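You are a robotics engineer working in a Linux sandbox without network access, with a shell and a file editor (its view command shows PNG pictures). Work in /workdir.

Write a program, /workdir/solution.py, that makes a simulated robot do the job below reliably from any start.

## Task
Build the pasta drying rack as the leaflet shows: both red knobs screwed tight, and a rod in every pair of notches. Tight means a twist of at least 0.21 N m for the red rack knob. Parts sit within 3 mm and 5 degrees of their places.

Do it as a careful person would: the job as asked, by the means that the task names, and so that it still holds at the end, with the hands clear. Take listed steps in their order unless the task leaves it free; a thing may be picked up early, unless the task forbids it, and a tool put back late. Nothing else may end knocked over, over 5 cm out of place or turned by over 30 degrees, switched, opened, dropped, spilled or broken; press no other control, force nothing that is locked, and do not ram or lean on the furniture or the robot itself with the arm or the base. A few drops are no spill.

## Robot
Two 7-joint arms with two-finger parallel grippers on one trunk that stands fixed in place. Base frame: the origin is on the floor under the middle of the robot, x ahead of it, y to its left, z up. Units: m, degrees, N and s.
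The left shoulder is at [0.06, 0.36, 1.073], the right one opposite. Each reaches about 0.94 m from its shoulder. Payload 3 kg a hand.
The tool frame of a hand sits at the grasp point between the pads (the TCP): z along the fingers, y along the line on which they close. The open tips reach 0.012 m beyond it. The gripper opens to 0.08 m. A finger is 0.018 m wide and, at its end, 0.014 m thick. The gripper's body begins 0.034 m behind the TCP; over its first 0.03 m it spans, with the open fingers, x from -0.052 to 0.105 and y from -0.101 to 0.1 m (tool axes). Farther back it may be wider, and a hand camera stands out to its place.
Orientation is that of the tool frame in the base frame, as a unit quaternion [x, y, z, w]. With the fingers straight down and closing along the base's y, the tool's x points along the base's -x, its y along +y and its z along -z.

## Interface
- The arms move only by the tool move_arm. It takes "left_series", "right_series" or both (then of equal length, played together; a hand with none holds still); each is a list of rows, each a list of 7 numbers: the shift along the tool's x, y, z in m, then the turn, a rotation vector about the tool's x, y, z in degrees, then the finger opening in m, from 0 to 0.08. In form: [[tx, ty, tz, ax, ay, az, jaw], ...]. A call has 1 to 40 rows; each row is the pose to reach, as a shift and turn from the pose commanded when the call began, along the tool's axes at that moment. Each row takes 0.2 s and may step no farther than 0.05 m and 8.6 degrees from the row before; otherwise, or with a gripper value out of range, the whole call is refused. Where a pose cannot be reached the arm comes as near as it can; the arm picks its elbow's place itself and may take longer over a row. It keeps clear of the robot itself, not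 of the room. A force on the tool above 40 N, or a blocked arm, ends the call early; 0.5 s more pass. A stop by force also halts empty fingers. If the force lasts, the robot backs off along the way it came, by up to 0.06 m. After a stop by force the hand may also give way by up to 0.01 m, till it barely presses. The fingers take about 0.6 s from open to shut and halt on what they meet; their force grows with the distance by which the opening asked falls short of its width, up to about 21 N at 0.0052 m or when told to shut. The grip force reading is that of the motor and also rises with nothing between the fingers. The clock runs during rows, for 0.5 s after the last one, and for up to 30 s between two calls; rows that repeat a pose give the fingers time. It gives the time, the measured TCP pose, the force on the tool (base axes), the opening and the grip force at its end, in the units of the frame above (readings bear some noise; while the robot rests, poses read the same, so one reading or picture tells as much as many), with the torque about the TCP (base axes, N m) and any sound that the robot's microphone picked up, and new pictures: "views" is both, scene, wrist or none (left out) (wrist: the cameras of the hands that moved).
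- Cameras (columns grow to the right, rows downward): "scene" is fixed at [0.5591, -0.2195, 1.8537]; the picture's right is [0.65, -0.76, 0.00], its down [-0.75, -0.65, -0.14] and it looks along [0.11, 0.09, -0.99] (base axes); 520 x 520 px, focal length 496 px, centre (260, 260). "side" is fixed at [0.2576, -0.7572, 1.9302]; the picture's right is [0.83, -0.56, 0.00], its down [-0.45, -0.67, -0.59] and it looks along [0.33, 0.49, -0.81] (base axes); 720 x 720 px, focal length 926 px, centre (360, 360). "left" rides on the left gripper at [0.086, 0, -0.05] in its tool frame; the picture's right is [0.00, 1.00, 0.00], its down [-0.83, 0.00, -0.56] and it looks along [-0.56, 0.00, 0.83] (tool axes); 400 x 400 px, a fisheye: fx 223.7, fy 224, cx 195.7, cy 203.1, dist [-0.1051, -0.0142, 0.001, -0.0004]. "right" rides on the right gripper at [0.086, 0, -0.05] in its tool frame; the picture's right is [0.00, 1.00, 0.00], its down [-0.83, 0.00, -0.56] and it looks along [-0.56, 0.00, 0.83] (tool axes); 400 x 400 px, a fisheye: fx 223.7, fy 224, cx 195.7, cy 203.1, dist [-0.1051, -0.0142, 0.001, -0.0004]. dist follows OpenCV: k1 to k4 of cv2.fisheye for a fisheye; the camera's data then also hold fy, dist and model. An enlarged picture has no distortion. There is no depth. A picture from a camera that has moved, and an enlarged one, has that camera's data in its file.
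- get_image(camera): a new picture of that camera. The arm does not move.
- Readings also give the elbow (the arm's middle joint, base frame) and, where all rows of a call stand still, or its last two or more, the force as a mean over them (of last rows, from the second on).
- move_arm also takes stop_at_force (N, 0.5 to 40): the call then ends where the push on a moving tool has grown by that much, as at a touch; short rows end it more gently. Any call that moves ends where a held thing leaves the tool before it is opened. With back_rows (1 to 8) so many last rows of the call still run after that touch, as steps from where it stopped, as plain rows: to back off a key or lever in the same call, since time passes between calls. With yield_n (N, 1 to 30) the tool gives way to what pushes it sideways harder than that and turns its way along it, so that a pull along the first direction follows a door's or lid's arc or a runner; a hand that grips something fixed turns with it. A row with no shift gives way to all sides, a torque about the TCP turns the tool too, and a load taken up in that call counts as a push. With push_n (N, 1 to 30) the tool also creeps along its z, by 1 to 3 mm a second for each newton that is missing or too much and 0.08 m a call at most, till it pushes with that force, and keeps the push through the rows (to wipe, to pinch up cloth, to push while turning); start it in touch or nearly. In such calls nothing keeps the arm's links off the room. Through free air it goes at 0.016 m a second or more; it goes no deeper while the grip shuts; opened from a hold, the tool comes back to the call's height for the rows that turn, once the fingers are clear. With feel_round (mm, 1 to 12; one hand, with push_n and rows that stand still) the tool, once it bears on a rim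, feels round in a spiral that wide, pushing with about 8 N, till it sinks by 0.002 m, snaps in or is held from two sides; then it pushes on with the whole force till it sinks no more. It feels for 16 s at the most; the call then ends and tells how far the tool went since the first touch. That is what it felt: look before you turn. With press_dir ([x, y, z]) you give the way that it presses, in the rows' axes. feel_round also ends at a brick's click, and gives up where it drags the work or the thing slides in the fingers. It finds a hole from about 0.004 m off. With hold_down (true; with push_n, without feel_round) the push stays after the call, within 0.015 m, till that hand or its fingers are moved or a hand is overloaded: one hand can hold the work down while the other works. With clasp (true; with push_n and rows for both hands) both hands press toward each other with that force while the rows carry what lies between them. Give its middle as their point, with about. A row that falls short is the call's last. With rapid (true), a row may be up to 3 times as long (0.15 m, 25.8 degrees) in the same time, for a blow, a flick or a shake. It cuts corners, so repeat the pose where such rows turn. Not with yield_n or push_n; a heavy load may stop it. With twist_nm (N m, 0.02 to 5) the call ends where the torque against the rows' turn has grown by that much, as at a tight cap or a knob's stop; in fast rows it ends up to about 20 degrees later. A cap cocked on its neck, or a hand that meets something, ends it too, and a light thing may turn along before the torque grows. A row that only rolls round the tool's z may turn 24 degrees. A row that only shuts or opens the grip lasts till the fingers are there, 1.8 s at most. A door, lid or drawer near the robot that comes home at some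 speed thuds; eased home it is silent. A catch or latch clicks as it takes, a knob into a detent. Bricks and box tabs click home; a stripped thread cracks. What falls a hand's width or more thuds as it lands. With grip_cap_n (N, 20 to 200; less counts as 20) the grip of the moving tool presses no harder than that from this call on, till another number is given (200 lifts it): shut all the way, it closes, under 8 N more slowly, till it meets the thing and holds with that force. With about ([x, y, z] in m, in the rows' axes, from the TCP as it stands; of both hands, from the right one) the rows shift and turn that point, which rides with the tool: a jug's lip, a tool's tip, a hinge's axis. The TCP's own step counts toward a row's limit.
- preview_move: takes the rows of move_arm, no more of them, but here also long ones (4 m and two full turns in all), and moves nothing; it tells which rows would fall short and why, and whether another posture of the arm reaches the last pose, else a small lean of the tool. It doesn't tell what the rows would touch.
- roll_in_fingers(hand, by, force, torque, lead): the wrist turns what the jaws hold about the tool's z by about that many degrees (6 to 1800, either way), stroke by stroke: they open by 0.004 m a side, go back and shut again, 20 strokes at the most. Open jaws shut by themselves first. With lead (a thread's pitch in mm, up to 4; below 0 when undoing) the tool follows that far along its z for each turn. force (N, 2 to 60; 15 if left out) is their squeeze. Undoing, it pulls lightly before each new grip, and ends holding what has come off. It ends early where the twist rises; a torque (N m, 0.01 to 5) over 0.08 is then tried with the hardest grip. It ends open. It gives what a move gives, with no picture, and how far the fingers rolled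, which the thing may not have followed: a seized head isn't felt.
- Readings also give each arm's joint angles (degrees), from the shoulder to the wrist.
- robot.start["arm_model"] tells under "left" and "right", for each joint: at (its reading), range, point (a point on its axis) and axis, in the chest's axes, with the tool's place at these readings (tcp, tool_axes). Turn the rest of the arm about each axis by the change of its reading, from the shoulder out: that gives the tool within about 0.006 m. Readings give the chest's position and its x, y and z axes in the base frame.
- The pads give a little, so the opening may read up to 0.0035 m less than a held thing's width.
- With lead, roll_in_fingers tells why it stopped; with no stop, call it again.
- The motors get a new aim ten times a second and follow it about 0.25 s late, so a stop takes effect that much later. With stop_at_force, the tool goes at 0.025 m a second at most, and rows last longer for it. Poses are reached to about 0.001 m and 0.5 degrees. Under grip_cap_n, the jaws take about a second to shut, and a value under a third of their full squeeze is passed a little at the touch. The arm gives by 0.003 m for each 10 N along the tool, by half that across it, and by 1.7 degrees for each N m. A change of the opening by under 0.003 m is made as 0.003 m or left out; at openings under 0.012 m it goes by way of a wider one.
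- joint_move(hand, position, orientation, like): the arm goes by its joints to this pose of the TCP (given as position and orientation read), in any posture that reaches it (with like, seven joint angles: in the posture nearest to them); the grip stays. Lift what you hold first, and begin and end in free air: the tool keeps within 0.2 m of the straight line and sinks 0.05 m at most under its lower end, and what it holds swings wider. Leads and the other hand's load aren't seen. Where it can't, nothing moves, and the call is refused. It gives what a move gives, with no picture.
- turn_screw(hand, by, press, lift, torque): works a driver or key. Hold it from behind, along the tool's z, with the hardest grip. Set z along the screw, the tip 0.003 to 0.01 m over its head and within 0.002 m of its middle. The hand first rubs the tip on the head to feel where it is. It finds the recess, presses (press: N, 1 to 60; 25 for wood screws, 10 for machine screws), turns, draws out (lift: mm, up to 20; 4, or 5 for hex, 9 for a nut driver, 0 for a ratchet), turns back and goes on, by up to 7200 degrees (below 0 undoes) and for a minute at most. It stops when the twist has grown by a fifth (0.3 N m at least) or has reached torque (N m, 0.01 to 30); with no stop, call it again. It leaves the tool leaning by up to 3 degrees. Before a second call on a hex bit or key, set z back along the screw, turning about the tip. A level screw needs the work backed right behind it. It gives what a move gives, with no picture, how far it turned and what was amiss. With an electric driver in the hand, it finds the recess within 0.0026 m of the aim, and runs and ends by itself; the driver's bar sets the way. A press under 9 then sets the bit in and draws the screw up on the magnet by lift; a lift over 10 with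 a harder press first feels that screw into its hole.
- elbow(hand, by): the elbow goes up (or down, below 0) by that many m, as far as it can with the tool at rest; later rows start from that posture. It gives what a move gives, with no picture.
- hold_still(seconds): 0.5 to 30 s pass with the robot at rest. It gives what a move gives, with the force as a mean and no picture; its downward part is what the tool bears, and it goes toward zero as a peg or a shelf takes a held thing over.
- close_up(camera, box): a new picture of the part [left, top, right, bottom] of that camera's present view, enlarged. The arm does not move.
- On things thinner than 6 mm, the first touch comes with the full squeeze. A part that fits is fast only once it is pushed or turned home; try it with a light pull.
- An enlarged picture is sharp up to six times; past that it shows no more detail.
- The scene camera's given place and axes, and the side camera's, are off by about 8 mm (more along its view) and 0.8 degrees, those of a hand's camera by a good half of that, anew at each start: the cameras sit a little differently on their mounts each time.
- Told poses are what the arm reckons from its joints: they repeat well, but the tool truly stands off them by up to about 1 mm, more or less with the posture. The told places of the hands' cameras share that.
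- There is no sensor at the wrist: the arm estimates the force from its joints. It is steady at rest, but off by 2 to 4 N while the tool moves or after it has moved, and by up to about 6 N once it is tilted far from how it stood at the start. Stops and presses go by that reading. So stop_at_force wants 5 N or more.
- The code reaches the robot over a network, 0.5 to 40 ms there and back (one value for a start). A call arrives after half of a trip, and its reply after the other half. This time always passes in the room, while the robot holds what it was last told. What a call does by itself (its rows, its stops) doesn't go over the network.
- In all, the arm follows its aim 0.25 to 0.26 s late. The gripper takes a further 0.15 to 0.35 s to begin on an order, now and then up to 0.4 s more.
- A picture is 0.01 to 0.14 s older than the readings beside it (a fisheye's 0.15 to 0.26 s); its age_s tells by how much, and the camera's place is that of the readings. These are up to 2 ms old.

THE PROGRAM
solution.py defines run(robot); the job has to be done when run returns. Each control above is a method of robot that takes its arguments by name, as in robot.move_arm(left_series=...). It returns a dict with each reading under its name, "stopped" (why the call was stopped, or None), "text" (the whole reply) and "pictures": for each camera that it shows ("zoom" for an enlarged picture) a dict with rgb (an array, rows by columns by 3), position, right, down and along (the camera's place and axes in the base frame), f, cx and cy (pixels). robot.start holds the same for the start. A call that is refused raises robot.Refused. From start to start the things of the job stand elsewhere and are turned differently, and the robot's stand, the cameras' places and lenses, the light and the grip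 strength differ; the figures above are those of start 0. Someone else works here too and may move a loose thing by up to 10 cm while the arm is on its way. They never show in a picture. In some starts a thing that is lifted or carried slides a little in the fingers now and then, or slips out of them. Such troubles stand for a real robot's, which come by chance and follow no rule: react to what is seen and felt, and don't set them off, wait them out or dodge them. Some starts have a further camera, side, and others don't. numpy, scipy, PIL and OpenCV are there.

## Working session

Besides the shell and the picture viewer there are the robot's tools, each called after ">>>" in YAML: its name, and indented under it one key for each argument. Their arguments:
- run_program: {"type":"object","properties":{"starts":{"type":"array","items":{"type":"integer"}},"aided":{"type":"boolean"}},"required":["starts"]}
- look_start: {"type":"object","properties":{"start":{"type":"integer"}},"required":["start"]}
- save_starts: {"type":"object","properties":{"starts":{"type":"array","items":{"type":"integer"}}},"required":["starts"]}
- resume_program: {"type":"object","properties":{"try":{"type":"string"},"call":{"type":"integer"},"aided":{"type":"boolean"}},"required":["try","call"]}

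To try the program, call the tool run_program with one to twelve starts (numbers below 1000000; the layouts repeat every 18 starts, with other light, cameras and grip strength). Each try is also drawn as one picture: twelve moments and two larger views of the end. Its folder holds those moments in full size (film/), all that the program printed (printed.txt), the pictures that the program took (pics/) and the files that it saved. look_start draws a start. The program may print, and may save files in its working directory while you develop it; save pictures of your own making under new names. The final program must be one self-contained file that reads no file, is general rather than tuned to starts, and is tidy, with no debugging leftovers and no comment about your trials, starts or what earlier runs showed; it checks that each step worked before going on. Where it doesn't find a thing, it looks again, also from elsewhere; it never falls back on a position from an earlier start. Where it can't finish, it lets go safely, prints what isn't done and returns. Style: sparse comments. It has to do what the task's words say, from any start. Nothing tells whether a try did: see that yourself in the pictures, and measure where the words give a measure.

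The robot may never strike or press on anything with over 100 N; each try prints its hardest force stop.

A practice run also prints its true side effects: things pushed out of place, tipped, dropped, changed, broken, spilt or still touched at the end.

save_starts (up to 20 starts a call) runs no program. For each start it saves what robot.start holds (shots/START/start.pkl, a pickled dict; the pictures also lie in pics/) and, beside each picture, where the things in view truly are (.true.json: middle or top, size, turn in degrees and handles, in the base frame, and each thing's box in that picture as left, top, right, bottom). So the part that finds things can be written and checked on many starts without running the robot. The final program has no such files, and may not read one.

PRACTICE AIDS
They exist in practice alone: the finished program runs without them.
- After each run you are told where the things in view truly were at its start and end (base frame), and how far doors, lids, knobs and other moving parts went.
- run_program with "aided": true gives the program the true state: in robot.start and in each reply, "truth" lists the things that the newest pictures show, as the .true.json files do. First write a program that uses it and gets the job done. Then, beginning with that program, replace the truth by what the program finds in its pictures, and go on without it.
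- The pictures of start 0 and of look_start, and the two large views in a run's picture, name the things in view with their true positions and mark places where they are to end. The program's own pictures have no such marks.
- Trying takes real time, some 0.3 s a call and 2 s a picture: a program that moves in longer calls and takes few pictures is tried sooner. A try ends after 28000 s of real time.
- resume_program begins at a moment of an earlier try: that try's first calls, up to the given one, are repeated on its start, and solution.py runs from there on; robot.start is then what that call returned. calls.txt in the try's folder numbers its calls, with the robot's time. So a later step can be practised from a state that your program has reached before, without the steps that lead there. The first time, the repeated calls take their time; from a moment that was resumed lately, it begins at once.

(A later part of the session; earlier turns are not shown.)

```bash
cd /workdir; cat src/c_find.py src/d_arm.py
```

```text
# ---------------------------------------------------------------- finding things

CELL = 0.002
GRID = np.stack(np.meshgrid(np.arange(0.48, 1.06, CELL), np.arange(-0.86, 0.86, CELL), indexing="ij"), axis=-1)


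def band(values, low, high, soft):
    return np.clip((values - low) / soft + 0.5, 0, 1) * np.clip((high - values) / soft + 0.5, 0, 1)


def sample(image, spots):
    spots = np.float32(spots).clip(-9, 9999)
    return cv2.remap(image, spots[..., 0], spots[..., 1], cv2.INTER_LINEAR)


def uncovered(view, screens):
    """Weights for a picture's pixels: none behind screens, most where it looks straight down."""
    rows, columns = np.indices(view.rgb.shape[:2])
    rays = unit(np.dstack([columns - view.centre[0], rows - view.centre[1], np.full(rows.shape, view.f)]))
    weights = np.float32((-rays @ view.camera[2, :3]).clip(0) ** 8)
    for screen in [*view.screens, *screens]:
        for solid in screen.shape.solids:
            hull = cv2.convexHull(np.int32(view.project(apply(screen.pose, solid.points)).clip(-9999, 9999).round()))
            cv2.fillConvexPoly(weights, hull, 0)
            cv2.polylines(weights, [hull], True, 0, 3)
    return weights


def colour_maps(view, table):
    """How well each pixel matches each material, judged against the colour of the table."""
    red, green, blue = np.moveaxis(np.log(cv2.GaussianBlur(np.float32(view.rgb), (0, 0), 0.7) + 6), 2, 0)
    tones = np.dstack([red - green, green - blue, green])
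    spots = view.project(np.dstack([GRID[::3, ::3], np.full(GRID[::3, ::3].shape[:2], table)]))
    usual = sample(tones, spots)[sample(uncovered(view, ()), spots) > 0.05]
    usual = likely = usual[usual[:, 2] > np.percentile(usual[:, 2], 35)]
    likely = likely[likely[:, 1] - likely[:, 0] > np.percentile(likely[:, 1] - likely[:, 0], 60)]
    tone = np.median(likely, axis=0)
    for _ in range(5):
        tone = np.average(usual, axis=0, weights=np.exp(-(((usual - tone) / (0.04, 0.08, 0.4)) ** 2).sum(axis=1)) + 1e-9)
    redness, yellowness, brightness = np.moveaxis(np.float32(tones - tone), 2, 0)
    stained = band(redness, 0.07, 9, 0.06)
    return {"table": band(redness, -0.07, 0.11, 0.04) * band(yellowness, -0.13, 0.5, 0.06),
            "stained": stained,
            "wood": band(redness, 0.06, 0.5, 0.06) * band(yellowness, -0.1, 9, 0.1) * band(brightness, -0.6, 9, 0.5),
            "shaded wood": band(redness, 0.06, 0.6, 0.06) * band(brightness, -1.1, 9, 0.5),
            "dark": stained * band(brightness, -9, -0.45, 0.3),
            "brown": band(redness, 0.27, 0.7, 0.14) * band(brightness, -9, -0.4, 0.3),
            "red": band(redness, 0.55, 9, 0.3) * band(yellowness, -9, 0.12, 0.15)}


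class Survey:
    """The table from above, put together from wide pictures."""

    def __init__(self, views, table, screens=()):
        self.views, self.table, self.screens = views, table, list(screens)
        self.maps = [colour_maps(view, table) for view in views]
        self.weights = [uncovered(view, screens) for view in views]

    def read(self, colour, points):
        """The match with a material at an array of points, and the weight of the views that show them."""
        total = weight = 0
        for view, maps, weights in zip(self.views, self.maps, self.weights):
            spots = view.project(points)
            here = sample(weights, spots)
            total, weight = total + here * sample(maps[colour], spots), weight + here
        return total / (weight + 1e-4), weight

    def plan(self, colour, z):
        match, weight = self.read(colour, np.dstack([GRID, np.full(GRID.shape[:2], z)]))
        return np.float32(np.where(weight > 1e-3, match, 0.3))

    def likeness(self, part):
        """How much of the part shows in its own colour."""
        points = apply(part.pose, part.shape.middle + (part.shape.cover - part.shape.middle) * 0.6)
        match, weight = self.read(part.shape.colour, points[None])
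        return match[weight > 1e-3].mean() if (weight > 1e-3).any() else 0.0

    def bars(self, colour, z, length, width, count):
        """Places (x, y, yaw) where a rectangle of this material stands out most."""
        plan, rim = self.plan(colour, z), np.clip(width / 2, 0.008, 0.014)
        reach = int(np.hypot(length / 2 + rim, width / 2 + rim) / CELL) + 1
        offsets = np.stack(np.mgrid[-reach:reach + 1, -reach:reach + 1], axis=-1) * CELL
        yaws = np.arange(0, 180, 2.5) if length > 0.1 else [0.0]
        best, which = np.full(plan.shape, -1.0), np.zeros(plan.shape)
        for yaw in yaws:
            beyond = (np.abs(offsets @ turn(z=yaw)[:2, :2]) - (length / 2, width / 2)).max(axis=2)
            inside = band(beyond, -0.02, 0, CELL) + 0.3 * band(beyond, -9, -0.02, CELL)
            outside = band(beyond, 0.002, 0.002 + rim, CELL)
            score = cv2.filter2D(plan, -1, np.float32(inside / inside.sum() - 0.7 * outside / outside.sum()))
            which, best = np.where(score > best, yaw, which), np.maximum(score, best)
        return self.peaks(best, which, length, width, count)

    def posts(self, count):
        """Places where something slim and wooden stands."""
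        grid = GRID[::2, ::2]
        total = weight = 0
        for (view, maps, weights), rise in itertools.product(zip(self.views, self.maps, self.weights), (0.05, 0.1, 0.15)):
            points = np.dstack([grid, np.full(grid.shape[:2], self.table + 0.02 + rise)])
            aside = 0.022 * unit(np.cross(points - view.eye, UP))
            middle, left, right = (sample(maps[UPRIGHT.colour], view.project(points + k * aside)) for k in (0, -1, 1))
            here = np.float32(sample(weights, view.project(points)) > 0.01)
            total, weight = total + here * (middle - 0.3 * (left + right)), weight + here
        score = cv2.resize(np.float32(total / (weight + 1.5)), GRID.shape[1::-1])
        return self.peaks(cv2.GaussianBlur(score, (0, 0), 2), np.zeros(score.shape), 0.03, 0.03, count)

    @staticmethod
    def peaks(score, yaws, length, width, count):
        found = []
        while len(found) < count and score.max() > 0.12:
            cell = np.unravel_index(score.argmax(), score.shape)
            found.append((*GRID[cell], yaws[cell]))
            away = np.abs((GRID - GRID[cell]) @ turn(z=yaws[cell])[:2, :2])
            score = np.where((away < (0.6 * length + 0.006, 0.6 * width + 0.006)).all(axis=2), -1, score)
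        return found

    def brink(self, slabs):
        """For each cell, how far it lies within the table's edges: the clearest long lines round the slabs."""
        points = np.dstack([GRID, np.full(GRID.shape[:2], self.table)])
        total = weight = 0
        for view, weights in zip(self.views, self.weights):
            here, colours = cv2.erode(sample(weights, view.project(points)), np.ones((7, 7))), view.colours(points)
            change = np.hypot(*(np.linalg.norm(np.roll(colours, 2, axis) - np.roll(colours, -2, axis), axis=2)
                                for axis in (0, 1)))
            total, weight = total + here * change.clip(max=0.5), weight + here
        change = np.float32(total / (weight + 1e-3))
        corners = np.vstack([slab.corners for slab in slabs])[:, :2]
        middle, inside = corners.mean(axis=0), np.ones(change.shape)
        for side, span, nearest in (180, 0.5, -0.05), (90, 0.15, 0.03), (-90, 0.15, 0.03):
            lines = []
            for yaw in side + np.arange(-10, 10, 0.25):
                outward, along = turn(z=yaw)[:2, :2].T
                offsets = ((corners - middle) @ outward).max() + np.arange(nearest, 0.5, CELL)
                spots = middle + offsets[:, None, None] * outward + np.linspace(-span, span, 100)[:, None] * along
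                clarity = sample(change, (spots - GRID[0, 0])[..., ::-1] / CELL).mean(axis=1)
                lines.append((clarity.max(), offsets[clarity.argmax()], *outward))
            clarity, offset, *outward = max(lines)
            if clarity > 0.2:
                inside = np.minimum(inside, offset - (GRID - middle) @ outward)
        return np.float32(inside)

    def ground(self, parts, brink):
        """For each cell, how far it lies within the part of the table that is bare but for these parts."""
        bare = np.uint8(self.plan("table", self.table) > 0.5)
        for part in parts:
            cells = np.vstack([(part.corners[:, :2] - GRID[0, 0])[:, ::-1] / CELL + way for way in ring(7, 0, 8)[:, :2]])
            cv2.fillConvexPoly(bare, cv2.convexHull(np.int32(cells)), 1)
        bare = cv2.morphologyEx(cv2.medianBlur(bare, 5), cv2.MORPH_CLOSE, np.ones((21, 21)), borderValue=0)
        return np.minimum(cv2.distanceTransform(np.pad(bare, 1), cv2.DIST_L2, 5)[1:-1, 1:-1] * CELL, brink)


def table_height(views):
    """The height at which neighbouring wide views agree best."""
    textures = []
    for view in views:
        grey = np.log(np.float32(view.rgb).mean(axis=2) + 12)
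        detail = cv2.GaussianBlur(grey, (0, 0), 2) - cv2.GaussianBlur(grey, (0, 0), 8)
        textures.append(detail.clip(-0.04, 0.04) * (uncovered(view, ()) > 0))

    def agreement(z):
        points = np.dstack([GRID[::3, ::3], np.full(GRID[::3, ::3].shape[:2], z)])
        seen = [sample(texture, view.project(points)) for view, texture in zip(views, textures)]
        pairs = [(a[a * b != 0], b[a * b != 0]) for a, b in itertools.pairwise(seen)]
        return sum(a @ b / (np.linalg.norm(a) * np.linalg.norm(b) + 1e-9) for a, b in pairs)

    return max(views[0].eye[2] - np.arange(0.24, 0.56, 0.004), key=agreement)


def red_middle(view, point):
    """Where the red patch nearest to a point lies, at that point's height."""
    red, green, _ = np.moveaxis(np.log(cv2.GaussianBlur(np.float32(view.rgb), (0, 0), 1.5) + 6), 2, 0)
    _, _, sizes, middles = cv2.connectedComponentsWithStats(np.uint8(red - green > 0.85))
    least = (0.012 * view.f / np.linalg.norm(point - view.eye)) ** 2
    middles = middles[1:][sizes[1:, cv2.CC_STAT_AREA] > least]
    if not len(middles):
        raise Setback("no knob in view")
    middle = middles[np.linalg.norm(middles - view.project(point), axis=1).argmin()]
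    ray = view.camera[:3, :3] @ np.r_[middle - view.centre, view.f]
    return view.eye + ray * (point[2] - view.eye[2]) / ray[2]


# ---------------------------------------------------------------- the arms

DOWN = np.diag([-1.0, 1.0, -1.0, 1.0])
FINGER_POINTS = np.array([(x * wide, y * thick, z) for x in (-1, -0.5, 0, 0.5, 1) for y in (0, 0.33, 0.67, 1)
                          for z, wide, thick in [(0.012, 0.009, 0.014), (0.006, 0.009, 0.015), (0, 0.009, 0.016),
                                                 (-0.008, 0.009, 0.019), (-0.02, 0.011, 0.026)]])
HAND = np.vstack([
    skin((-0.02, -0.099, -0.034), (0.02, 0.099, -0.034), 0.008),
    skin((-0.02, -0.099, -0.06), (0.02, 0.099, -0.046), 0.015),
    skin((-0.028, -0.101, -0.11), (0.028, 0.101, -0.07), 0.02),
    skin((-0.032, -0.095, -0.15), (0.032, 0.095, -0.13), 0.022),
    skin((-0.053, -0.02, -0.088), (-0.026, 0.02, -0.046), 0.014),
    skin((0.03, -0.006, -0.095), (0.09, 0.006, -0.068), 0.014),
    apply(shift(0.086, 0, -0.05) @ turn(y=-34), skin((-0.013, -0.013, -0.026), (0.013, 0.013, 0), 0.009))])
NECK = np.array([(0, 0, z) for z in np.arange(-0.12, -0.27, -0.024)])
BODY_RADII = np.r_[np.zeros(2 * len(FINGER_POINTS) + len(HAND)), [0.049] * len(NECK), 0.06, 0.055, 0.045, 0.045, [0.055] * 3]
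UPPER_ARM, FOREARM, HUB, WRIST = 0.3266, 0.3928, 0.207, 0.088
HOME_JOINTS = [-25, 12, 0, 98, 0, 68, -85]


def hand_pose(point, yaw, lean=0.0, roll=0.0):
    """Fingers down at yaw; lean tips them away from the camera's side, roll about the camera's direction."""
    return flat(*point, yaw) @ turn(x=roll) @ turn(y=-lean) @ DOWN


def slant(tool):
    return angle_between(tool[:3, 2], -UP)


class Arm:
    def __init__(self, bench, side):
        self.bench, self.side, self.sign = bench, side, 1 if side == "left" else -1
        start = bench.robot.start
        chest = np.array(start["chest position"])
        self.shoulder = chest + np.array(start["arm_model"][side]["point"][0]) @ np.array(start["chest axes"])
        self.home = hand_pose(self.shoulder + (0.57, 0.26 * self.sign, 0.02), -60 * self.sign)
        self.lens = start["pictures"][side]
        camera = shift(*self.lens["position"])
        camera[:3, :3] = Rotation.from_matrix(np.c_[self.lens["right"], self.lens["down"], self.lens["along"]]).as_matrix()
        self.mount = inverse(self.tool) @ camera
        self.opening = min(self.gap, 0.08)
        self.load = self.grasp = None

    def reading(self, name):
        return self.bench.readings[f"{self.side}_{name}"]

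    @property
    def tool(self):
        pose = shift(*self.reading("position"))
        pose[:3, :3] = Rotation.from_quat(self.reading("orientation")).as_matrix()
        return pose

    @property
    def gap(self):
        return self.reading("finger_gap")

    @property
    def twist(self):
        return self.reading("torque")[2]

    @property
    def carried(self):
        return Part(self.load, self.tool @ self.grasp)

    def bearing(self, point):
        return heading(point - self.shoulder)

    def mid_yaw(self, point):
        """The hand's yaw at which the last joint is in the middle of its range."""
        return self.bearing(point) - 45 * self.sign

    def wrist(self, tool):
        axis = tool[:3, 2]
        hub = tool[:3, 3] - HUB * axis
        back = self.shoulder - hub
        return hub + WRIST * unit(back - (back @ axis) * axis)

    def forearm(self, tool):
        """The direction from the wrist up the forearm."""
        back = self.shoulder - self.wrist(tool)
        span, way = np.linalg.norm(back), unit(back)
        bend = np.arccos(np.clip((FOREARM ** 2 + span ** 2 - UPPER_ARM ** 2) / (2 * FOREARM * span), -1, 1)) + 0.21
        return np.cos(bend) * way + np.sin(bend) * unit(UP - way[2] * way)

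    def slack(self, tool):
        """How much farther the arm could stretch at this pose."""
        return UPPER_ARM + FOREARM - np.linalg.norm(self.wrist(tool) - self.shoulder)

    def coordinates(self, tool):
        """Position, swing and spin of the tool; the spin is unwound about the middle of the last joint's range."""
        axis = np.array([tool[1, 2], -tool[0, 2], 0])
        swing = unit(axis) * np.degrees(np.arctan2(np.linalg.norm(axis), -tool[2, 2]))
        middle = self.mid_yaw(tool[:3, 3])
        return np.r_[tool[:3, 3], swing, middle + wrap(heading((turn(*-swing) @ tool @ DOWN)[:3, 0]) - middle)]

    def winding(self, tool):
        return self.coordinates(tool)[6] - self.mid_yaw(tool[:3, 3])

    def reaches(self, tool, slack=0.008):
        return self.slack(tool) > slack and abs(self.winding(tool)) < 152

    def drawn_in(self, tool, more=0.0):
        """The pose moved toward the shoulder until it is within reach, and then some more."""
        inward = unit((self.shoulder - tool[:3, 3]) * (1, 1, 0))
        for _ in range(4):
            tool = shift(*inward * np.clip(0.015 - self.slack(tool), 0, 0.1)) @ tool
        return shift(*inward * more) @ tool

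    def path(self, poses, step=0.03, angle=8.0):
        rows = []
        for one, other in itertools.pairwise(map(self.coordinates, poses)):
            change = other - one
            count = max(np.linalg.norm(change[:3]) / step, (np.linalg.norm(change[3:6]) + abs(change[6])) / angle)
            for c in np.linspace(one, other, max(1, int(np.ceil(count))) + 1)[1:]:
                rows.append(shift(*c[:3]) @ turn(*c[3:6]) @ turn(z=c[6]) @ DOWN)
        return rows

    def body(self, tool, opening):
        """Points that stand for the fingers, the hand and the forearm; BODY_RADII holds their radii."""
        finger, wrist, along = FINGER_POINTS + (0, opening / 2, 0), self.wrist(tool), self.forearm(tool)
        inner = self.sign * unit(np.cross(self.shoulder - wrist, tool[:3, 2]))
        balls = [wrist + sideways * inner + back * along for sideways, back in
                 [(0, 0), (0.075, 0), (0.08, 0.06), (0.08, 0.12), (0, 0.1), (0, 0.18), (0, 0.26)]]
        return np.vstack([apply(tool, np.vstack([finger, finger * (1, -1, 1), HAND, NECK])), balls])

    def play(self, rows, **options):
        """Plays rows of move_arm; where the options ask for a stop, it tells whether one came."""
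        series = [[*map(float, row), float(self.opening)] for row in rows]
        reply = self.bench.call("move_arm", **{f"{self.side}_series": series}, **options)
        if reply["stopped"] and (not options or "left the tool" in reply["stopped"]):
            raise Setback(reply["stopped"])
        return bool(reply["stopped"])

    def move(self, *poses, step=0.03, angle=8.0, **options):
        rows = self.path([self.tool, *poses], step, angle)
        for first in range(0, len(rows), 40):
            back = inverse(self.tool)
            if self.play([untwist(back @ row) for row in rows[first:first + 40]], **options):
                return True
        lacking = apart(self.tool, poses[-1])
        if lacking > 0.004 and "out of reach" in self.bench.readings["text"]:
            self.play([untwist(inverse(poses[-1]) @ row) for row in self.path([poses[-1], self.tool])])
            if lacking > 0.012:
                raise Setback(f"the {self.side} hand fell short")
        return False

    def unwind(self):
        """Sets straight the shoulder's joints, which wind up against each other over many moves."""
        self.bench.call("joint_move", hand=self.side, position=self.reading("position"),
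                        orientation=self.reading("orientation"), like=HOME_JOINTS)

    def settle(self, pose, step=0.01):
        """Goes to a pose and corrects what is left."""
        for _ in range(4):
            self.move(pose, pose, step=step)
            if apart(self.tool, pose) < 0.0004:
                break

    def bring(self, pose):
        """Takes the load to a pose."""
        self.settle(pose @ inverse(self.grasp))

    def lower(self, depth, force):
        return self.move(shift(z=-depth) @ self.tool, step=0.003, stop_at_force=force)

    def grip(self, opening):
        self.opening = opening
        self.play([np.zeros(6)])
        return self.gap

    def rest(self):
        self.bench.call("hold_still", seconds=0.5)

    def fisheye(self, points):
        seen = apply(inverse(self.tool @ self.mount), points)
        angle = np.arctan2(np.hypot(seen[:, 0], seen[:, 1]), seen[:, 2]).clip(max=1.0)
        radius = angle * np.polyval([*self.lens["dist"][::-1], 1], angle ** 2) * self.lens["f"]
        return unit(seen[:, :2]) * radius[:, None] + (self.lens["cx"], self.lens["cy"])

    def look(self, points=None, margin=6):
        """An enlarged picture of these points, or a wide one."""
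        centre = np.array([self.lens["cx"], self.lens["cy"]])
        half = widest = 0.56 * self.lens["f"]
        if points is not None:
            spots = self.fisheye(np.atleast_2d(points))
            half = np.clip(np.ptp(spots, axis=0).max() / 2 + margin, 30, widest)
            aside = (spots.min(axis=0) + spots.max(axis=0)) / 2 - centre
            centre = centre + unit(aside) * min(np.linalg.norm(aside), 0.83 * self.lens["f"] - half)
        reply = self.bench.call("close_up", camera=self.side, box=[*map(float, centre - half), *map(float, centre + half)])
        fingers = [Part(FINGER, self.tool @ turn(z=side) @ shift(y=self.gap / 2)) for side in (0, 180)]
        return View(reply["pictures"]["zoom"], self.tool, self.mount, [*fingers, Part(PALM, self.tool)])

    def vantage(self, point, distance, yaw, lean=0.0):
        """The tool pose whose camera looks straight at point."""
        tool = hand_pose((0, 0, 0), yaw, lean)
        return shift(*(point - apply(tool @ self.mount, (0, 0, distance)))) @ tool
```

```bash
cd /workdir; cat src/e_plan.py
```

```text
# ---------------------------------------------------------------- planning

HOVER = 0.07
OPENING = {UPRIGHT: 0.036, RAIL: 0.036, KNOB: 0.039, ROD: 0.015}
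FITTINGS = {UPRIGHT: [turn(z=spin) for spin in range(0, 360, 90)],
            RAIL: [turn(z=spin) for spin in (0, 180)],
            KNOB: [turn(z=spin) for spin in range(0, 360, 15)],
            ROD: [turn(x=flip) @ turn(z=spin) for flip in (0, 180) for spin in np.arange(0, 360, 7.5)]}


def holds(part, middle_only=False):
    """Ways to take a part, as (effort, tool pose)."""
    if part.shape is UPRIGHT:
        for spin, lean in itertools.product(range(0, 360, 90), (20, 10, 30, 0, 45)):
            yield abs(lean - 20) / 20, part.pose @ turn(z=spin) @ hand_pose((-0.006 * (lean > 40), 0, 0.146), 0, lean)
    elif part.shape is RAIL:
        frame = level(part)
        top = apply(inverse(frame), part.corners)[:, 2].max()
        spots = [0.0] if middle_only else [0.0, -0.043, 0.043]
        for spin, lean, along, rise in itertools.product((0, 180), (8, 0, -12, -25), spots, (-0.001, 0.002, 0.005)):
            yield (abs(lean - 8) / 25 + 25 * abs(along) + 200 * (rise + 0.001),
                   frame @ hand_pose((along, 0, top + rise), spin, lean))
    elif part.shape is ROD:
        for spin, lean, along, roll in itertools.product((0, 180), (0, -12), (0.035, 0, -0.03), np.arange(-3, 4) * 7.5):
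            yield (abs(lean) / 15 + 10 * abs(along - 0.035) + abs(roll) / 40,
                   level(part) @ turn(z=spin) @ turn(x=roll) @ hand_pose((along, 0, 0.005), 0, lean))
    else:
        lying = 45 < part.tilt < 135
        yaws = heading(part.pose[:3, 2]) + np.arange(0, 360, 90) if lying else np.arange(0, 360, 15)
        leans = [0] if middle_only else [0, 25, -25, -47]
        for yaw, lean, height in itertools.product(yaws, leans, (0.017, 0.021, 0.025)):
            point = [*apply(part.pose, (0, 0, 0.013))[:2], part.lowest + height + 0.0005 * bool(lean)]
            yield abs(lean) / 100 + 200 * (height - 0.017), hand_pose(point, yaw, lean)


def landing(knob):
    """The effort still to come when a knob is let go in this attitude."""
    return knob.tilt / 50 if knob.tilt < 25 else 3 if 75 < knob.tilt < 112 else 6 if knob.tilt > 170 else np.inf


class Bench:
    """The robot and what it knows about the table."""

    def __init__(self, robot):
        self.robot, self.readings = robot, robot.start
        self.arms = self.left, self.right = Arm(self, "left"), Arm(self, "right")
        self.table = self.base = self.board = self.tray = self.ground = self.brink = None
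        self.loose, self.filled, self.doubt = [], [], 0

    def call(self, name, **arguments):
        try:
            reply = getattr(self.robot, name)(**arguments)
        except self.robot.Refused as refusal:
            raise Setback(f"{name} was refused: {refusal}") from None
        if "left_position" in reply:
            self.readings = reply
        return reply

    @property
    def slabs(self):
        return [slab for slab in (self.base, self.board, self.tray) if slab]

    @property
    def rack(self):
        return [place.on(self.base) for place in self.filled]

    def things(self, *without):
        return [thing for thing in self.slabs + self.rack + self.loose if thing not in without]

    def floor(self, x, y):
        """The height of what a thing at (x, y) would lie on."""
        return max((slab.pose[2, 3] for slab in self.slabs if slab.distance(np.array([[x, y, slab.middle[2]]]))[0] < 0),
                   default=self.table)

    def room(self, points, things, radii=0.0):
        """The least distance of points from the table and from things, up to 0.025 m."""
        low, high = points.min(axis=0) - np.max(radii) - 0.025, points.max(axis=0) + np.max(radii) + 0.025
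        near = [thing for thing in things if (thing.low < high).all() and (thing.high > low).all()]
        gaps = [points[:, 2] - (self.table or 0.0)] + [thing.distance(points, radii + 0.025) for thing in near]
        return min(0.025, (np.min(gaps, axis=0) - radii).min())

    def strain(self, arm, tool, opening, things, between=None):
        """How cramped it is to work at this pose and leave it again; between is the part between the fingers."""
        if slant(tool) > 49 or not arm.reaches(tool, 0.01):
            return np.inf
        poses = [tool, tool @ shift(z=-HOVER / 3), tool @ shift(z=-HOVER), shift(z=0.04) @ tool]
        slack, cost = min(map(arm.slack, poses)), 0.0
        if slack < 0.004:
            return np.inf
        fingers = 2 * len(FINGER_POINTS)
        for pose in poses:
            body = arm.body(pose, opening)
            tips, hand = self.room(body[:fingers], things), self.room(body[fingers:], things, BODY_RADII[fingers:])
            own = self.room(body[fingers:], [between], BODY_RADII[fingers:]) if between else np.inf
            if tips < 0 or min(hand, own) < 0.002:
                return np.inf
            cost = max(cost, 3 * max(0, 1 - tips / 0.004) ** 2 + 3 * max(0, 1 - min(hand, own + 0.01) / 0.015) ** 2)
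        return cost + 2 * max(0, 1 - slack / 0.025) ** 2 + (arm.winding(tool) / 180) ** 4 + self.doubt * RANDOM.random()

    def choose(self, part, options, goals, arms, things=None):
        """The easiest (arm, tool pose at the part, pose to bring it to), or None.

        goals(arm, grasp) lists (effort, pose of the part) by rising effort.
        """
        things, opening = self.things(part) if things is None else things, OPENING[part.shape]
        picks = [(effort + 3 * rank + self.strain(arm, hold, opening, things, part), arm, hold)
                 for effort, hold in options for rank, arm in enumerate(arms)]
        best, choice, known = np.inf, None, {}
        for cost, arm, hold in sorted(picks, key=lambda pick: pick[0]):
            if cost >= best:
                break
            grasp = inverse(hold) @ part.pose
            for effort, pose in goals(arm, grasp):
                if cost + effort >= best:
                    break
                tool = pose @ inverse(grasp)
                key = arm.side, (tool.round(3) + 0.0).tobytes()
                if key not in known:
                    known[key] = self.strain(arm, tool, opening, things, Part(part.shape, pose))
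                if cost + effort + known[key] < best:
                    best, choice = cost + effort + known[key], (arm, hold, pose)
        return choice

    def arms_for(self, part):
        return sorted(self.arms, key=lambda arm: np.linalg.norm(part.middle - arm.shoulder))

    def plan_mounting(self, part, place):
        seat = place.on(self.base).pose
        drops = (0.001, 0.003, 0.005) if part.shape is ROD else (0.0,)

        def goals(arm, grasp):
            poses = [(slant(seat @ fitting @ inverse(grasp)), seat @ fitting) for fitting in FITTINGS[part.shape]]
            return sorted((((tilt / 45) ** 2 + 200 * drop, shift(z=drop) @ pose) for tilt, pose in poses for drop in drops
                           if tilt < 49), key=lambda goal: goal[0])

        return self.choose(part, holds(part, middle_only=True), goals, self.arms_for(part))

    def free_spots(self, arm, part, things):
        """Bare spots on the table as (effort, x, y), well away from the rack and handy for the part's usual arm."""
        usual = self.right if part.shape is ROD else self.left
        spots = GRID[::12, ::12][self.ground[::12, ::12] > 0.035]
        points = np.c_[spots, np.full(len(spots), self.table + 0.008)]
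        free = np.min([thing.distance(points) for thing in things] + [self.ground_at(points)], axis=0)
        ranges = [np.linalg.norm(spots - one.shoulder[:2], axis=1) for one in (arm, usual)]
        effort = (25 * (0.075 - free).clip(0) + 10 * (np.abs(ranges[1] - 0.67) - 0.04).clip(0)
                  + 5 * (0.35 - np.linalg.norm(spots - self.base.middle[:2], axis=1)).clip(0))
        order = [i for i in np.argsort(effort) if free[i] > 0.035 and ranges[0][i] < 0.8]
        return [(effort[i], *spots[i]) for i in order[:30]]

    def ground_at(self, points):
        return sample(self.ground, (points[None, :, 1::-1] - GRID[0, 0, ::-1]) / CELL)[0]

    def set_downs(self, arm, shape, grasp, tool, spots, things):
        """Ways to set a part down on one of these spots, as (effort, pose) by rising effort; a knob may be turned over."""
        attitudes = []
        for change in (0, -25, 25, -47, 47, -72, 72) if shape is KNOB else (0,):
            hand = tool @ turn(y=change)
            part = Part(shape, hand @ grasp)
            effort = landing(part) if shape is KNOB else 0
            if slant(hand) < 49 and effort < np.inf:
                sunk = part.lowest - arm.body(hand, OPENING[shape])[:, 2].min()
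                for pose in (turn(z=yaw) @ part.pose for yaw in range(0, 360, 20)):
                    facing_away = 1 + pose[0, 2] if shape is KNOB and part.tilt > 45 else 0
                    attitudes.append((effort + facing_away, pose, max(0, sunk + 0.002)))
        for (effort, attitude, rise), (extra, x, y) in sorted(itertools.product(attitudes, spots),
                                                              key=lambda pair: pair[0][0] + pair[1][0]):
            part = resting(shape, attitude, x, y, self.table + rise)
            if arm.reaches(part.pose @ inverse(grasp), 0.02):
                points = apply(part.pose, shape.cover)
                if self.ground_at(points).min() > 0.015 and min(
                        thing.distance(points).min() for thing in things) > (0.035 if shape is RAIL else 0.02):
                    yield effort + extra, part.pose

    def plan_set_down(self, part):
        things = self.things(part) + [place.on(self.base) for place in PLACES if place not in self.filled]
        spots = {arm: self.free_spots(arm, part, things) for arm in self.arms}

        def goals(arm, grasp):
            return self.set_downs(arm, part.shape, grasp, part.pose @ inverse(grasp), spots[arm], things)

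        return self.choose(part, holds(part), goals, self.arms_for(part))

    def headroom(self, arm, tool, things):
        room = self.room(arm.body(tool, arm.opening or arm.gap), things, BODY_RADII)
        return min(room, self.room(apply(tool @ arm.grasp, arm.load.cover), things)) if arm.load else room

    def route(self, arm, goal):
        """Poses that lead to goal over or round whatever is in the way."""
        start, things = arm.tool, self.things()
        ends = [(pose, self.headroom(arm, pose, things) - 0.002) for pose in (start, goal)]

        def passable(row):
            wanted = min(0.02, *(room + 0.15 * np.hypot(*(row - pose)[:2, 3]) for pose, room in ends))
            return arm.slack(row) > min(0.003, arm.slack(start)) and self.headroom(arm, row, things) > wanted

        low = min(start[2, 3], goal[2, 3])
        for rise, inward in sorted(itertools.product(np.arange(0, 0.43, 0.035), (0, 0.08, 0.2)), key=sum):
            first, last = (shift(z=max(0, low + rise - pose[2, 3])) @ pose for pose in (start, goal))
            vias = [arm.drawn_in(first), arm.drawn_in(first, inward), arm.drawn_in(last, inward), arm.drawn_in(last)]
            poses = [start, *vias, goal] if rise or inward else [start, goal]
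            poses = [pose for before, pose in itertools.pairwise(poses) if not np.allclose(before, pose)] or [goal]
            rows = arm.path([start, *poses], 0.015, 6)
            if all(passable(rows[i]) for i in RANDOM.permutation(len(rows))):
                return poses
        raise Setback(f"no clear way for the {arm.side} hand")

    def travel(self, arm, goal):
        """Goes to goal, with the other hand parked."""
        for other in self.arms:
            if other is not arm and apart(other.tool, other.home) > 0.02:
                other.move(*self.route(other, other.home), step=0.04)
        if abs(arm.reading("joint angles")[2]) > 50 and not arm.load:
            arm.move(*self.route(arm, arm.home), step=0.04)
            arm.unwind()
        arm.move(*self.route(arm, goal), step=0.04)

    def viewpoint(self, arm, part, distance, leans=(0, -17, -34)):
        """A tool pose from which the camera has a good view of a part."""
        things, now = self.things(part), arm.coordinates(arm.tool)
        points = apply(part.pose, part.shape.points[::max(1, len(part.shape.points) // 40)])
        best, choice = np.inf, None
        for more, (rank, lean), yaw in itertools.product((0, 0.07, 0.14), enumerate(leans), range(0, 360, 30)):
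            tool = arm.vantage(part.middle, distance + more, yaw, lean)
            cost = 0.4 * rank + 10 * more + abs(arm.coordinates(tool)[6] - now[6]) / 250 + self.doubt * RANDOM.random()
            if cost < best and arm.reaches(tool, 0.015) and self.headroom(arm, tool, self.things()) > 0.022:
                eye = (tool @ arm.mount)[:3, 3]
                cost += 6 * np.any([thing.hides(eye, points) for thing in things], axis=0).mean()
                if cost < best:
                    best, choice = cost, tool
        if choice is None:
            raise Setback(f"no view of the {part.shape.name}")
        return choice


def push_ways():
    """Two-finger pushes in the base's frame, as complex numbers: hand's spot, inward normal, shifts, turns."""
    ways, lengths = [], 0.015 * np.arange(1, 11)
    for normal in (1, -1, 1j, -1j):
        depth, spots = (0.12, [(0, -0.02), (0, 0), (0, 0.02)]) if normal.real else (
            0.07, [(-0.05, -0.07), (-0.025, -0.035), (0, 0), (0.025, 0.035), (0.05, 0.07)])
        for (along, lever), force in itertools.product(spots, np.exp(1j * np.radians([-20, 0, 20]))):
            rate = -(depth * force.imag + lever * force.real) / 0.018 + 1e-6
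            turns = np.exp(1j * rate * lengths)
            ways.append((normal * (1j * along - depth), normal, normal * force * (turns - 1) / (1j * rate), turns))
    return map(np.array, zip(*ways))


class PushPlanner:
    """Finds pushes that bring the rack's base to where both hands can work on it."""

    SPOTS, NORMALS, SHIFTS, TURNS = push_ways()
    RIM = np.array([complex(x, y) for x, y, _ in skin((-0.118, -0.068, 0), (0.118, 0.068, 0), 0.035)
                    if abs(x) > 0.11 or abs(y) > 0.06])

    def __init__(self, bench):
        self.left, self.right = (complex(*arm.shoulder[:2]) for arm in bench.arms)
        self.bench, self.brink, self.low, self.tall = bench, bench.brink, None, None
        self.start = complex(*bench.base.pose[:2, 3]), complex(*bench.base.pose[:2, 0])

    def distances(self, height):
        """For each cell, the distance of the nearest thing from a point at this height or above."""
        points = np.c_[GRID.reshape(-1, 2), np.full(GRID.size // 2, self.bench.table + height)]
        gaps = [thing.distance(np.c_[points[:, :2], points[:, 2].clip(thing.middle[2])], 0.12)
                for thing in self.bench.slabs[1:] + self.bench.loose]
        return np.min(gaps, axis=0).reshape(GRID.shape[:2])

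    @staticmethod
    def at(plan, spots):
        spots = (spots - complex(*GRID[0, 0])) / CELL
        return plan[np.rint(spots.real).astype(int).clip(0, plan.shape[0] - 1),
                    np.rint(spots.imag).astype(int).clip(0, plan.shape[1] - 1)]

    def rim(self, middle, way):
        return middle[..., None] + way[..., None] * self.RIM

    def shortfall(self, middle, way, spare=0.0):
        """By how much holes or rods lie out of reach, or the base stands over the table's edge."""
        middle, way = np.asarray(middle), np.asarray(way)
        total = (spare - 0.008 - self.at(self.brink, self.rim(middle, way)).min(axis=-1)).clip(0)
        for side in (-1, 1):
            rod = middle + side * NOTCH_X[-1] * 1j * way - self.right
            total = total + (np.abs(middle + side * HOLE_X * way - self.left) - 0.78 + spare).clip(0)
            total = total + (np.abs(rod) - 0.8 - 0.095 * np.abs((rod / way).imag) / np.abs(rod) + spare).clip(0)
        return total

    def successors(self, middle, way):
        """All states one push away, of shape (states, ways, lengths), and which of them are safe to get to."""
        before, was = middle[:, None, None], way[:, None, None]
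        middles = np.concatenate([np.broadcast_to(before, (len(middle), len(self.SPOTS), 1)), before + was * self.SHIFTS], 2)
        ways = was * np.c_[np.ones(len(self.SPOTS)), self.TURNS]
        normal = ways * self.NORMALS[:, None]
        hand = middles + ways * self.SPOTS[:, None] - 0.012 * normal
        safe = np.ones(middles.shape, bool)
        for plan, wanted in (self.low, 0.012), (self.brink, -0.025):
            gaps = self.at(plan, self.rim(middles, ways)).min(axis=3)
            safe &= gaps > np.minimum(wanted, gaps[..., :1] - 0.002)
        for plan, along, wanted in [(self.low, 0.047, 0.02), (self.tall, 0.07, 0.055)]:
            for side in (-1, 1):
                safe &= self.at(plan, hand + side * along * 1j * normal) > wanted
        reached = []
        for shoulder in self.left, self.right:
            way = (hand - shoulder) / normal
            gain = np.hypot(0.055 * way.real, 0.02 * way.imag) / np.abs(way)
            reached.append(np.logical_and.accumulate(np.abs(way) < 0.79 + gain, axis=2))
        safe = np.logical_and.accumulate(safe, axis=2) & np.any(reached, axis=0)
        return middles[..., 1:], ways[..., 1:], safe[..., 1:]

    def first_pushes(self):
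        """Pushes to begin with, as (way, length), the most promising first."""
        self.low, self.tall = self.distances(0.003), self.distances(0.12)
        middle, way = (np.array([value]) for value in self.start)
        effort, first, worth = np.zeros(1), None, {}
        for _ in range(7):
            middles, ways, safe = self.successors(middle, way)
            state, push, length = np.nonzero(safe)
            middle, way, effort = middles[safe], ways[safe], effort[state] + 1 + 0.05 * length
            first = np.c_[push, length] if first is None else first[state]
            lacking = self.shortfall(middle, way, 0.008)
            score = effort + 300 * lacking
            order = np.argsort(score)
            for index in order[:300]:
                worth[tuple(first[index])] = min(score[index], worth.get(tuple(first[index]), np.inf))
            if not len(order) or lacking[order[0]] == 0:
                break
            cells = np.c_[middle.real / 0.012, middle.imag / 0.02, np.angle(way) / 0.1].round()[order]
            keep = order[np.sort(np.unique(cells, axis=0, return_index=True)[1])[:500]]
            middle, way, effort, first = middle[keep], way[keep], effort[keep], first[keep]
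        staying = 300 * self.shortfall(*self.start, 0.008)
        return [push for push in sorted(worth, key=worth.get) if worth[push] < staying]

    def motion(self, push, length):
        """The spot to push at (x points inward) and the base's poses on the way, in the base's frame."""
        spot = flat(self.SPOTS[push].real, self.SPOTS[push].imag, 0, np.angle(self.NORMALS[push], deg=True))
        steps = zip(self.SHIFTS[push, :length + 1], self.TURNS[push])
        return spot, [flat(step.real, step.imag, 0, np.angle(way, deg=True)) for step, way in steps]
```

```bash
cd /workdir; cat src/f_look.py
```

```text
# ---------------------------------------------------------------- keeping track of the parts

SWEEP_X, SWEEP_Z = 0.73, 1.13
SWEEP_Y = {"right": (-0.55, -0.35, -0.15), "left": (0.02, 0.22, 0.42, 0.62)}
LYING = (0.003, 0.003, 0.001, 0.5, 0.5, 2)


def attitudes(shape, yaw):
    """The ways in which a part can lie."""
    if shape is KNOB:
        return [turn(), turn(x=180)] + [turn(z=spin) @ turn(y=90) for spin in range(0, 360, 30)]
    if shape is RAIL:
        return [turn(z=yaw) @ turn(x=roll) for roll in (0, 90, -90, 180)]
    return [turn(z=yaw + spin) @ turn(y=90) for spin in ((0,) if shape is ROD else (0, 180))]


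def attempt_fit(part, views, spread, frame=None, screens=()):
    try:
        return fit(part, views, spread, frame, screens)
    except Setback:
        return part, 0.0


def clashes(part, others):
    """Whether a part would lie inside one of the others."""
    core = apply(part.pose, part.shape.middle + np.outer(np.linspace(-0.4, 0.4, 25), np.where(
        part.shape.high - part.shape.low > 0.1, part.shape.high - part.shape.low, 0)))
    return any((other.distance(core) < 0).mean() > 0.2 for other in others)


class Lookout(Bench):
    def __init__(self, robot):
        super().__init__(robot)
        self.calibrated, self.phantoms = False, []

    def sweep(self):
        """Wide views of the whole table from above, as (arm, view); each sweep looks from other points."""
        views = []
        for arm in self.right, self.left:
            arm.opening = 0.08
            for y in SWEEP_Y[arm.side]:
                eye = (SWEEP_X, y, SWEEP_Z) + min(1, self.doubt) * RANDOM.uniform((-0.03, -0.04, 0), (0.03, 0.04, 0.02))
                self.travel(arm, arm.vantage(eye, 0, arm.bearing(eye) - 172 * arm.sign, -34))
                arm.rest()
                views.append((arm, arm.look()))
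        return views

    def find_slab(self, survey, shape, known, rise=0.0005):
        z, (length, width, _) = survey.table - shape.low[2], shape.high - shape.low
        guesses = [Part(shape, flat(x, y, z, yaw)) for x, y, yaw in survey.bars(shape.colour, z, length, width, 3)]
        fits = [attempt_fit(guess, survey.views, (0.006, 0.006, rise, 0, 0, 3), screens=self.rack)
                for guess in ([known] if known else []) + guesses]
        fits = [(backed * (0.5 + survey.likeness(slab)), backed, slab) for slab, backed in fits
                if not clashes(slab, [other for other in self.slabs if other.shape is not shape and shape is not BASE])]
        _, backed, slab = max(fits, key=lambda found: found[0], default=(0, 0, None))
        if backed < 0.35:
            raise Setback(f"the {shape.name} was not found")
        return Part(shape, slab.pose @ turn(z=180)) if known and slab.pose[:3, 0] @ known.pose[:3, 0] < 0 else slab

    def calibrate(self, arm):
        """Finds how the hand's camera truly sits, from three views of the base."""
        middle, views = self.base.pose[:3, 3], []
        for yaw, lean in (-180, -36), (-90, 0), (0, 10):
            tool = arm.vantage(middle, 0.36, arm.bearing(middle) + arm.sign * yaw, lean)
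            tool[2, 3] = max(tool[2, 3], middle[2] + 0.24)
            self.travel(arm, arm.drawn_in(tool))
            arm.rest()
            views.append(arm.look(self.base.corners, 12))
        self.solve(arm, views, 0.01)
        return views

    def solve(self, arm, views, rise):
        mount, pose, worst = solve_mount(self.base, views, arm.mount, rise)
        if worst > 0.0006:
            raise Setback("the views of the base do not agree")
        arm.mount, self.base, self.table = mount, Part(BASE, pose), pose[2, 3] + BASE.low[2]

    def feel_height(self):
        """Touches the base's top, and corrects all heights by what is felt."""
        spots = [apply(self.base.pose, (x, y, 0.012)) for x in (-0.05, 0, 0.05) for y in (-0.03, 0.03)]
        things = self.things(self.base)
        options = [(self.strain(arm, hand_pose(spot, yaw), 0.012, things), arm, hand_pose(spot, yaw))
                   for arm in self.arms for spot in spots for yaw in range(0, 360, 45)]
        strain, arm, tool = min(options, key=lambda option: option[0])
        if strain == np.inf:
            return
        arm.opening = 0.012
        self.travel(arm, shift(z=0.02) @ tool)
        arm.move(shift(z=0.008) @ tool)
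        touched = arm.move(shift(z=-0.008) @ tool, step=0.002, stop_at_force=6)
        error = arm.tool[2, 3] - tool[2, 3]
        arm.move(shift(z=0.04) @ tool)
        if not touched or abs(error) > 0.007:
            raise Setback("the base is not where it was seen")
        self.table += error
        for thing in self.slabs + self.loose:
            thing.put(shift(z=error) @ thing.pose)

    def review(self):
        """Looks over the whole table and finds every part anew."""
        hints, sweep = self.loose, self.sweep()
        views = [view for _, view in sweep]
        if not self.calibrated:
            self.base = self.find_slab(Survey(views, table_height(views) - 0.01), BASE, None, 0.012)
            sights = {arm: self.calibrate(arm) for arm in self.arms[::-1]}
            for arm, view in sweep:
                view.camera = view.tool @ arm.mount
        survey = Survey(views, self.table)
        self.base = self.find_slab(survey, BASE, self.base)
        self.board = self.find_slab(survey, BOARD, self.board)
        self.tray = self.find_slab(survey, TRAY, self.tray)
        self.brink, self.loose = survey.brink(self.slabs), []
        if self.filled or any(self.base.distance(hint.corners).min() < 0.2 and hint.middle[2] > self.table + 0.06
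                              and self.base.distance(hint.middle[None] * (1, 1, 0) + self.base.middle * UP)[0] < 0.06
                              for hint in hints):
            self.inspect_rack()
            survey = Survey(views, self.table, self.rack)
        unclear = [part for shape in (UPRIGHT, ROD, RAIL, KNOB)
                   for part in self.find(shape, survey, [hint for hint in hints if hint.shape is shape])]
        self.ground = survey.ground(self.things(), self.brink)
        if not self.calibrated:
            self.feel_height()
            for arm in self.arms:
                self.solve(arm, sights[arm], 0)
            self.calibrated = True
        for part in unclear:
            self.examine(part)

    def missing(self, shape):
        return sum(place.shape is shape for place in PLACES) - sum(thing.shape is shape for thing in self.things())

    def guesses(self, shape, survey):
        """Groups of poses in which a part of this shape may be, the likeliest group first."""
        if shape is UPRIGHT:
            for flip, (x, y) in itertools.product((0, 180), BOARD_HOLES):
                yield [Part(shape, self.board.pose @ turn(z=flip) @ shift(x, y, 0.0075))]
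            for x, y, _ in survey.posts(5):
                yield [resting(shape, turn(z=yaw), x, y, self.floor(x, y)) for yaw in (0, 30, 60)]
        length, width, height = {UPRIGHT: (0.17, 0.022, 0.02), RAIL: (0.244, 0.026, 0.028),
                                 KNOB: (0.024, 0.024, 0.025), ROD: (0.233, 0.01, 0.02)}[shape]
        for x, y, yaw in survey.bars(shape.colour, self.table + height, length, width, 16 if shape is ROD else 7):
            floor = self.floor(x, y) + (0.0085 if shape is ROD and self.floor(x, y) == self.tray.pose[2, 3] else 0)
            yield [resting(shape, attitude, x, y, floor) for attitude in attitudes(shape, yaw)[:4]]
        if shape is ROD and self.filled:
            z = self.base.pose[2, 3] + RAIL_SEAT_Z + RAIL_Z
            for x, y, yaw in Survey(survey.views, self.table).bars(shape.colour, z + 0.005, length, width, 12):
                if self.base.distance(np.array([[x, y, self.base.middle[2]]]))[0] < 0.06:
                    yield [resting(shape, attitudes(shape, yaw)[0], x, y, z)]

    def find(self, shape, survey, hints):
        """Adds the loose parts of this shape that the wide views bear out; gives those that need a closer look."""
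        found, spread = [], (0.004, 0.004, 0.003, 1.5, 1.5, 3)
        for group in itertools.chain([[hint] for hint in hints], self.guesses(shape, survey)):
            if sum(worth > 0.65 for worth, _ in found) >= self.missing(shape):
                break
            fits = [attempt_fit(guess, survey.views, spread, screens=self.rack) for guess in group]
            worth, part = max(((backed * min(1, 0.3 + survey.likeness(part)), part) for part, backed in fits),
                              key=lambda one: one[0])
            worth *= 0.7 ** sum(other.shape is shape and clashes(part, [other]) for other in self.phantoms)
            rivals = [one for one in found if clashes(part, [one[1]])]
            if worth > 0.3 and not clashes(part, self.things()) and all(worth > other for other, _ in rivals):
                found = [one for one in found if one not in rivals] + [(worth, part)]
        found = sorted(found, key=lambda one: -one[0])[:self.missing(shape)]
        for _, part in found:
            self.loose.append(part)
            if shape is UPRIGHT and part.tilt < 10 and self.board.distance(part.corners).min() < -0.004:
                flipped = apply(inverse(self.board.pose), part.middle)[1] * BOARD_HOLES[0][1] < 0
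                self.board.put(self.board.pose @ turn(z=180 * flipped))
        return [part for worth, part in found if worth < 0.65 or shape in (RAIL, KNOB)]

    def view_of(self, part, distance, leans=(0, -17, -34), arm=None):
        arm = arm or self.arms_for(part)[0]
        arm.opening = 0.08
        self.travel(arm, self.viewpoint(arm, part, distance, leans))
        arm.rest()
        return arm.look(part.corners, 18)

    def examine(self, part):
        """Takes a close look at a loose part to tell how it lies."""
        shape, (x, y, _) = part.shape, part.middle
        view = self.view_of(part, 0.18 if shape is KNOB else 0.27, (0, -17) if shape is KNOB else (-17, 0, -34))
        screens, yaw = self.things(part, *self.slabs), heading(part.pose[:3, 0 if shape is RAIL else 2])
        if shape is KNOB:
            x, y, _ = red_middle(view, np.array([x, y, self.floor(x, y) + 0.012]))
            x, y, _ = red_middle(view, np.array([x, y, self.floor(x, y) + 0.012]))
        guesses = [part] + [resting(shape, attitude, x, y, self.floor(x, y)) for attitude in attitudes(shape, yaw)
                            if shape in (RAIL, KNOB)]
        spread = {KNOB: (0.0015, 0.0015, 0.0007, 2, 2, 10), RAIL: (0.003, 0.003, 0.003, 6, 1.5, 2)}.get(shape, LYING)
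        fits = [attempt_fit(guess, [view], spread, level(guess) if shape is RAIL else None, screens) for guess in guesses]

        def worth(found):
            upturned = shape is KNOB and found[0].tilt > 150
            return found[1] + 0.15 * (upturned and backing(found[0], [view], screens, marks_only=True) > 0.7)

        seen, backed = max(fits, key=worth)
        if backed < 0.55:
            self.loose.remove(part)
            self.phantoms.append(part)
            raise Setback(f"the {shape.name} is not where it was expected")
        part.put(seen.pose)

    def measure_base(self, spread, arm=None):
        view = self.view_of(self.base, 0.33, (-34, -17), arm)
        seen, backed = fit(self.base, [view], (spread, spread, 0, 0, 0, 500 * spread), screens=self.rack + self.loose)
        if backed < 0.5:
            raise Setback("the base is not where it was expected")
        self.base = seen

    def rack_view(self, arm):
        """A view of the whole rack from above; it also tells where the base is."""
        top = Part(BASE, self.base.pose @ shift(z=RAIL_SEAT_Z + 0.03))
        arm.opening = 0.08
        self.travel(arm, self.viewpoint(arm, top, 0.27, (-34,)))
        arm.rest()
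        view = arm.look()
        seen, backed = fit(self.base, [view], (0.003, 0.003, 0, 0, 0, 1.5), screens=self.rack)
        if backed < 0.45:
            raise Setback("the base is not where it was")
        self.base = seen
        return view

    def sight(self, place, views, spread=(0.003, 0.003, 0.0005, 0.5, 0.5, 2)):
        """The part at a place as the views show it, or None."""
        screens = [other.on(self.base) for other in self.filled if other is not place]
        seen, backed = attempt_fit(place.on(self.base), views, spread, screens=screens)
        return seen if backed > 0.5 else None

    def inspect_rack(self):
        """Finds out which places are filled; a part that sits near its place but not in it counts as loose."""
        views = [self.rack_view(self.left)]
        views.append(self.view_of(Part(BASE, self.base.pose @ shift(z=0.1)), 0.36, (0, -17), self.left))
        filled = []
        for place in PLACES:
            below = [other for other in PLACES[:PLACES.index(place)] if other.shape is not place.shape and
                     (place.shape is ROD or other.offset[0, 3] == place.offset[0, 3])]
            if all(other in filled for other in below):
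                seen = self.sight(place, views, (0.003, 0.003, 0.005, 1.5, 1.5, 2))
                error = seen and np.abs(seen.middle - place.on(self.base).middle)
                if seen and error[:2].max() < 0.01 and error[2] < (0.016 if place.shape is KNOB else 0.004):
                    filled.append(place)
                elif seen and error.max() < 0.025 and not clashes(seen, self.rack + self.loose):
                    self.loose.append(seen)
        self.filled = filled
```

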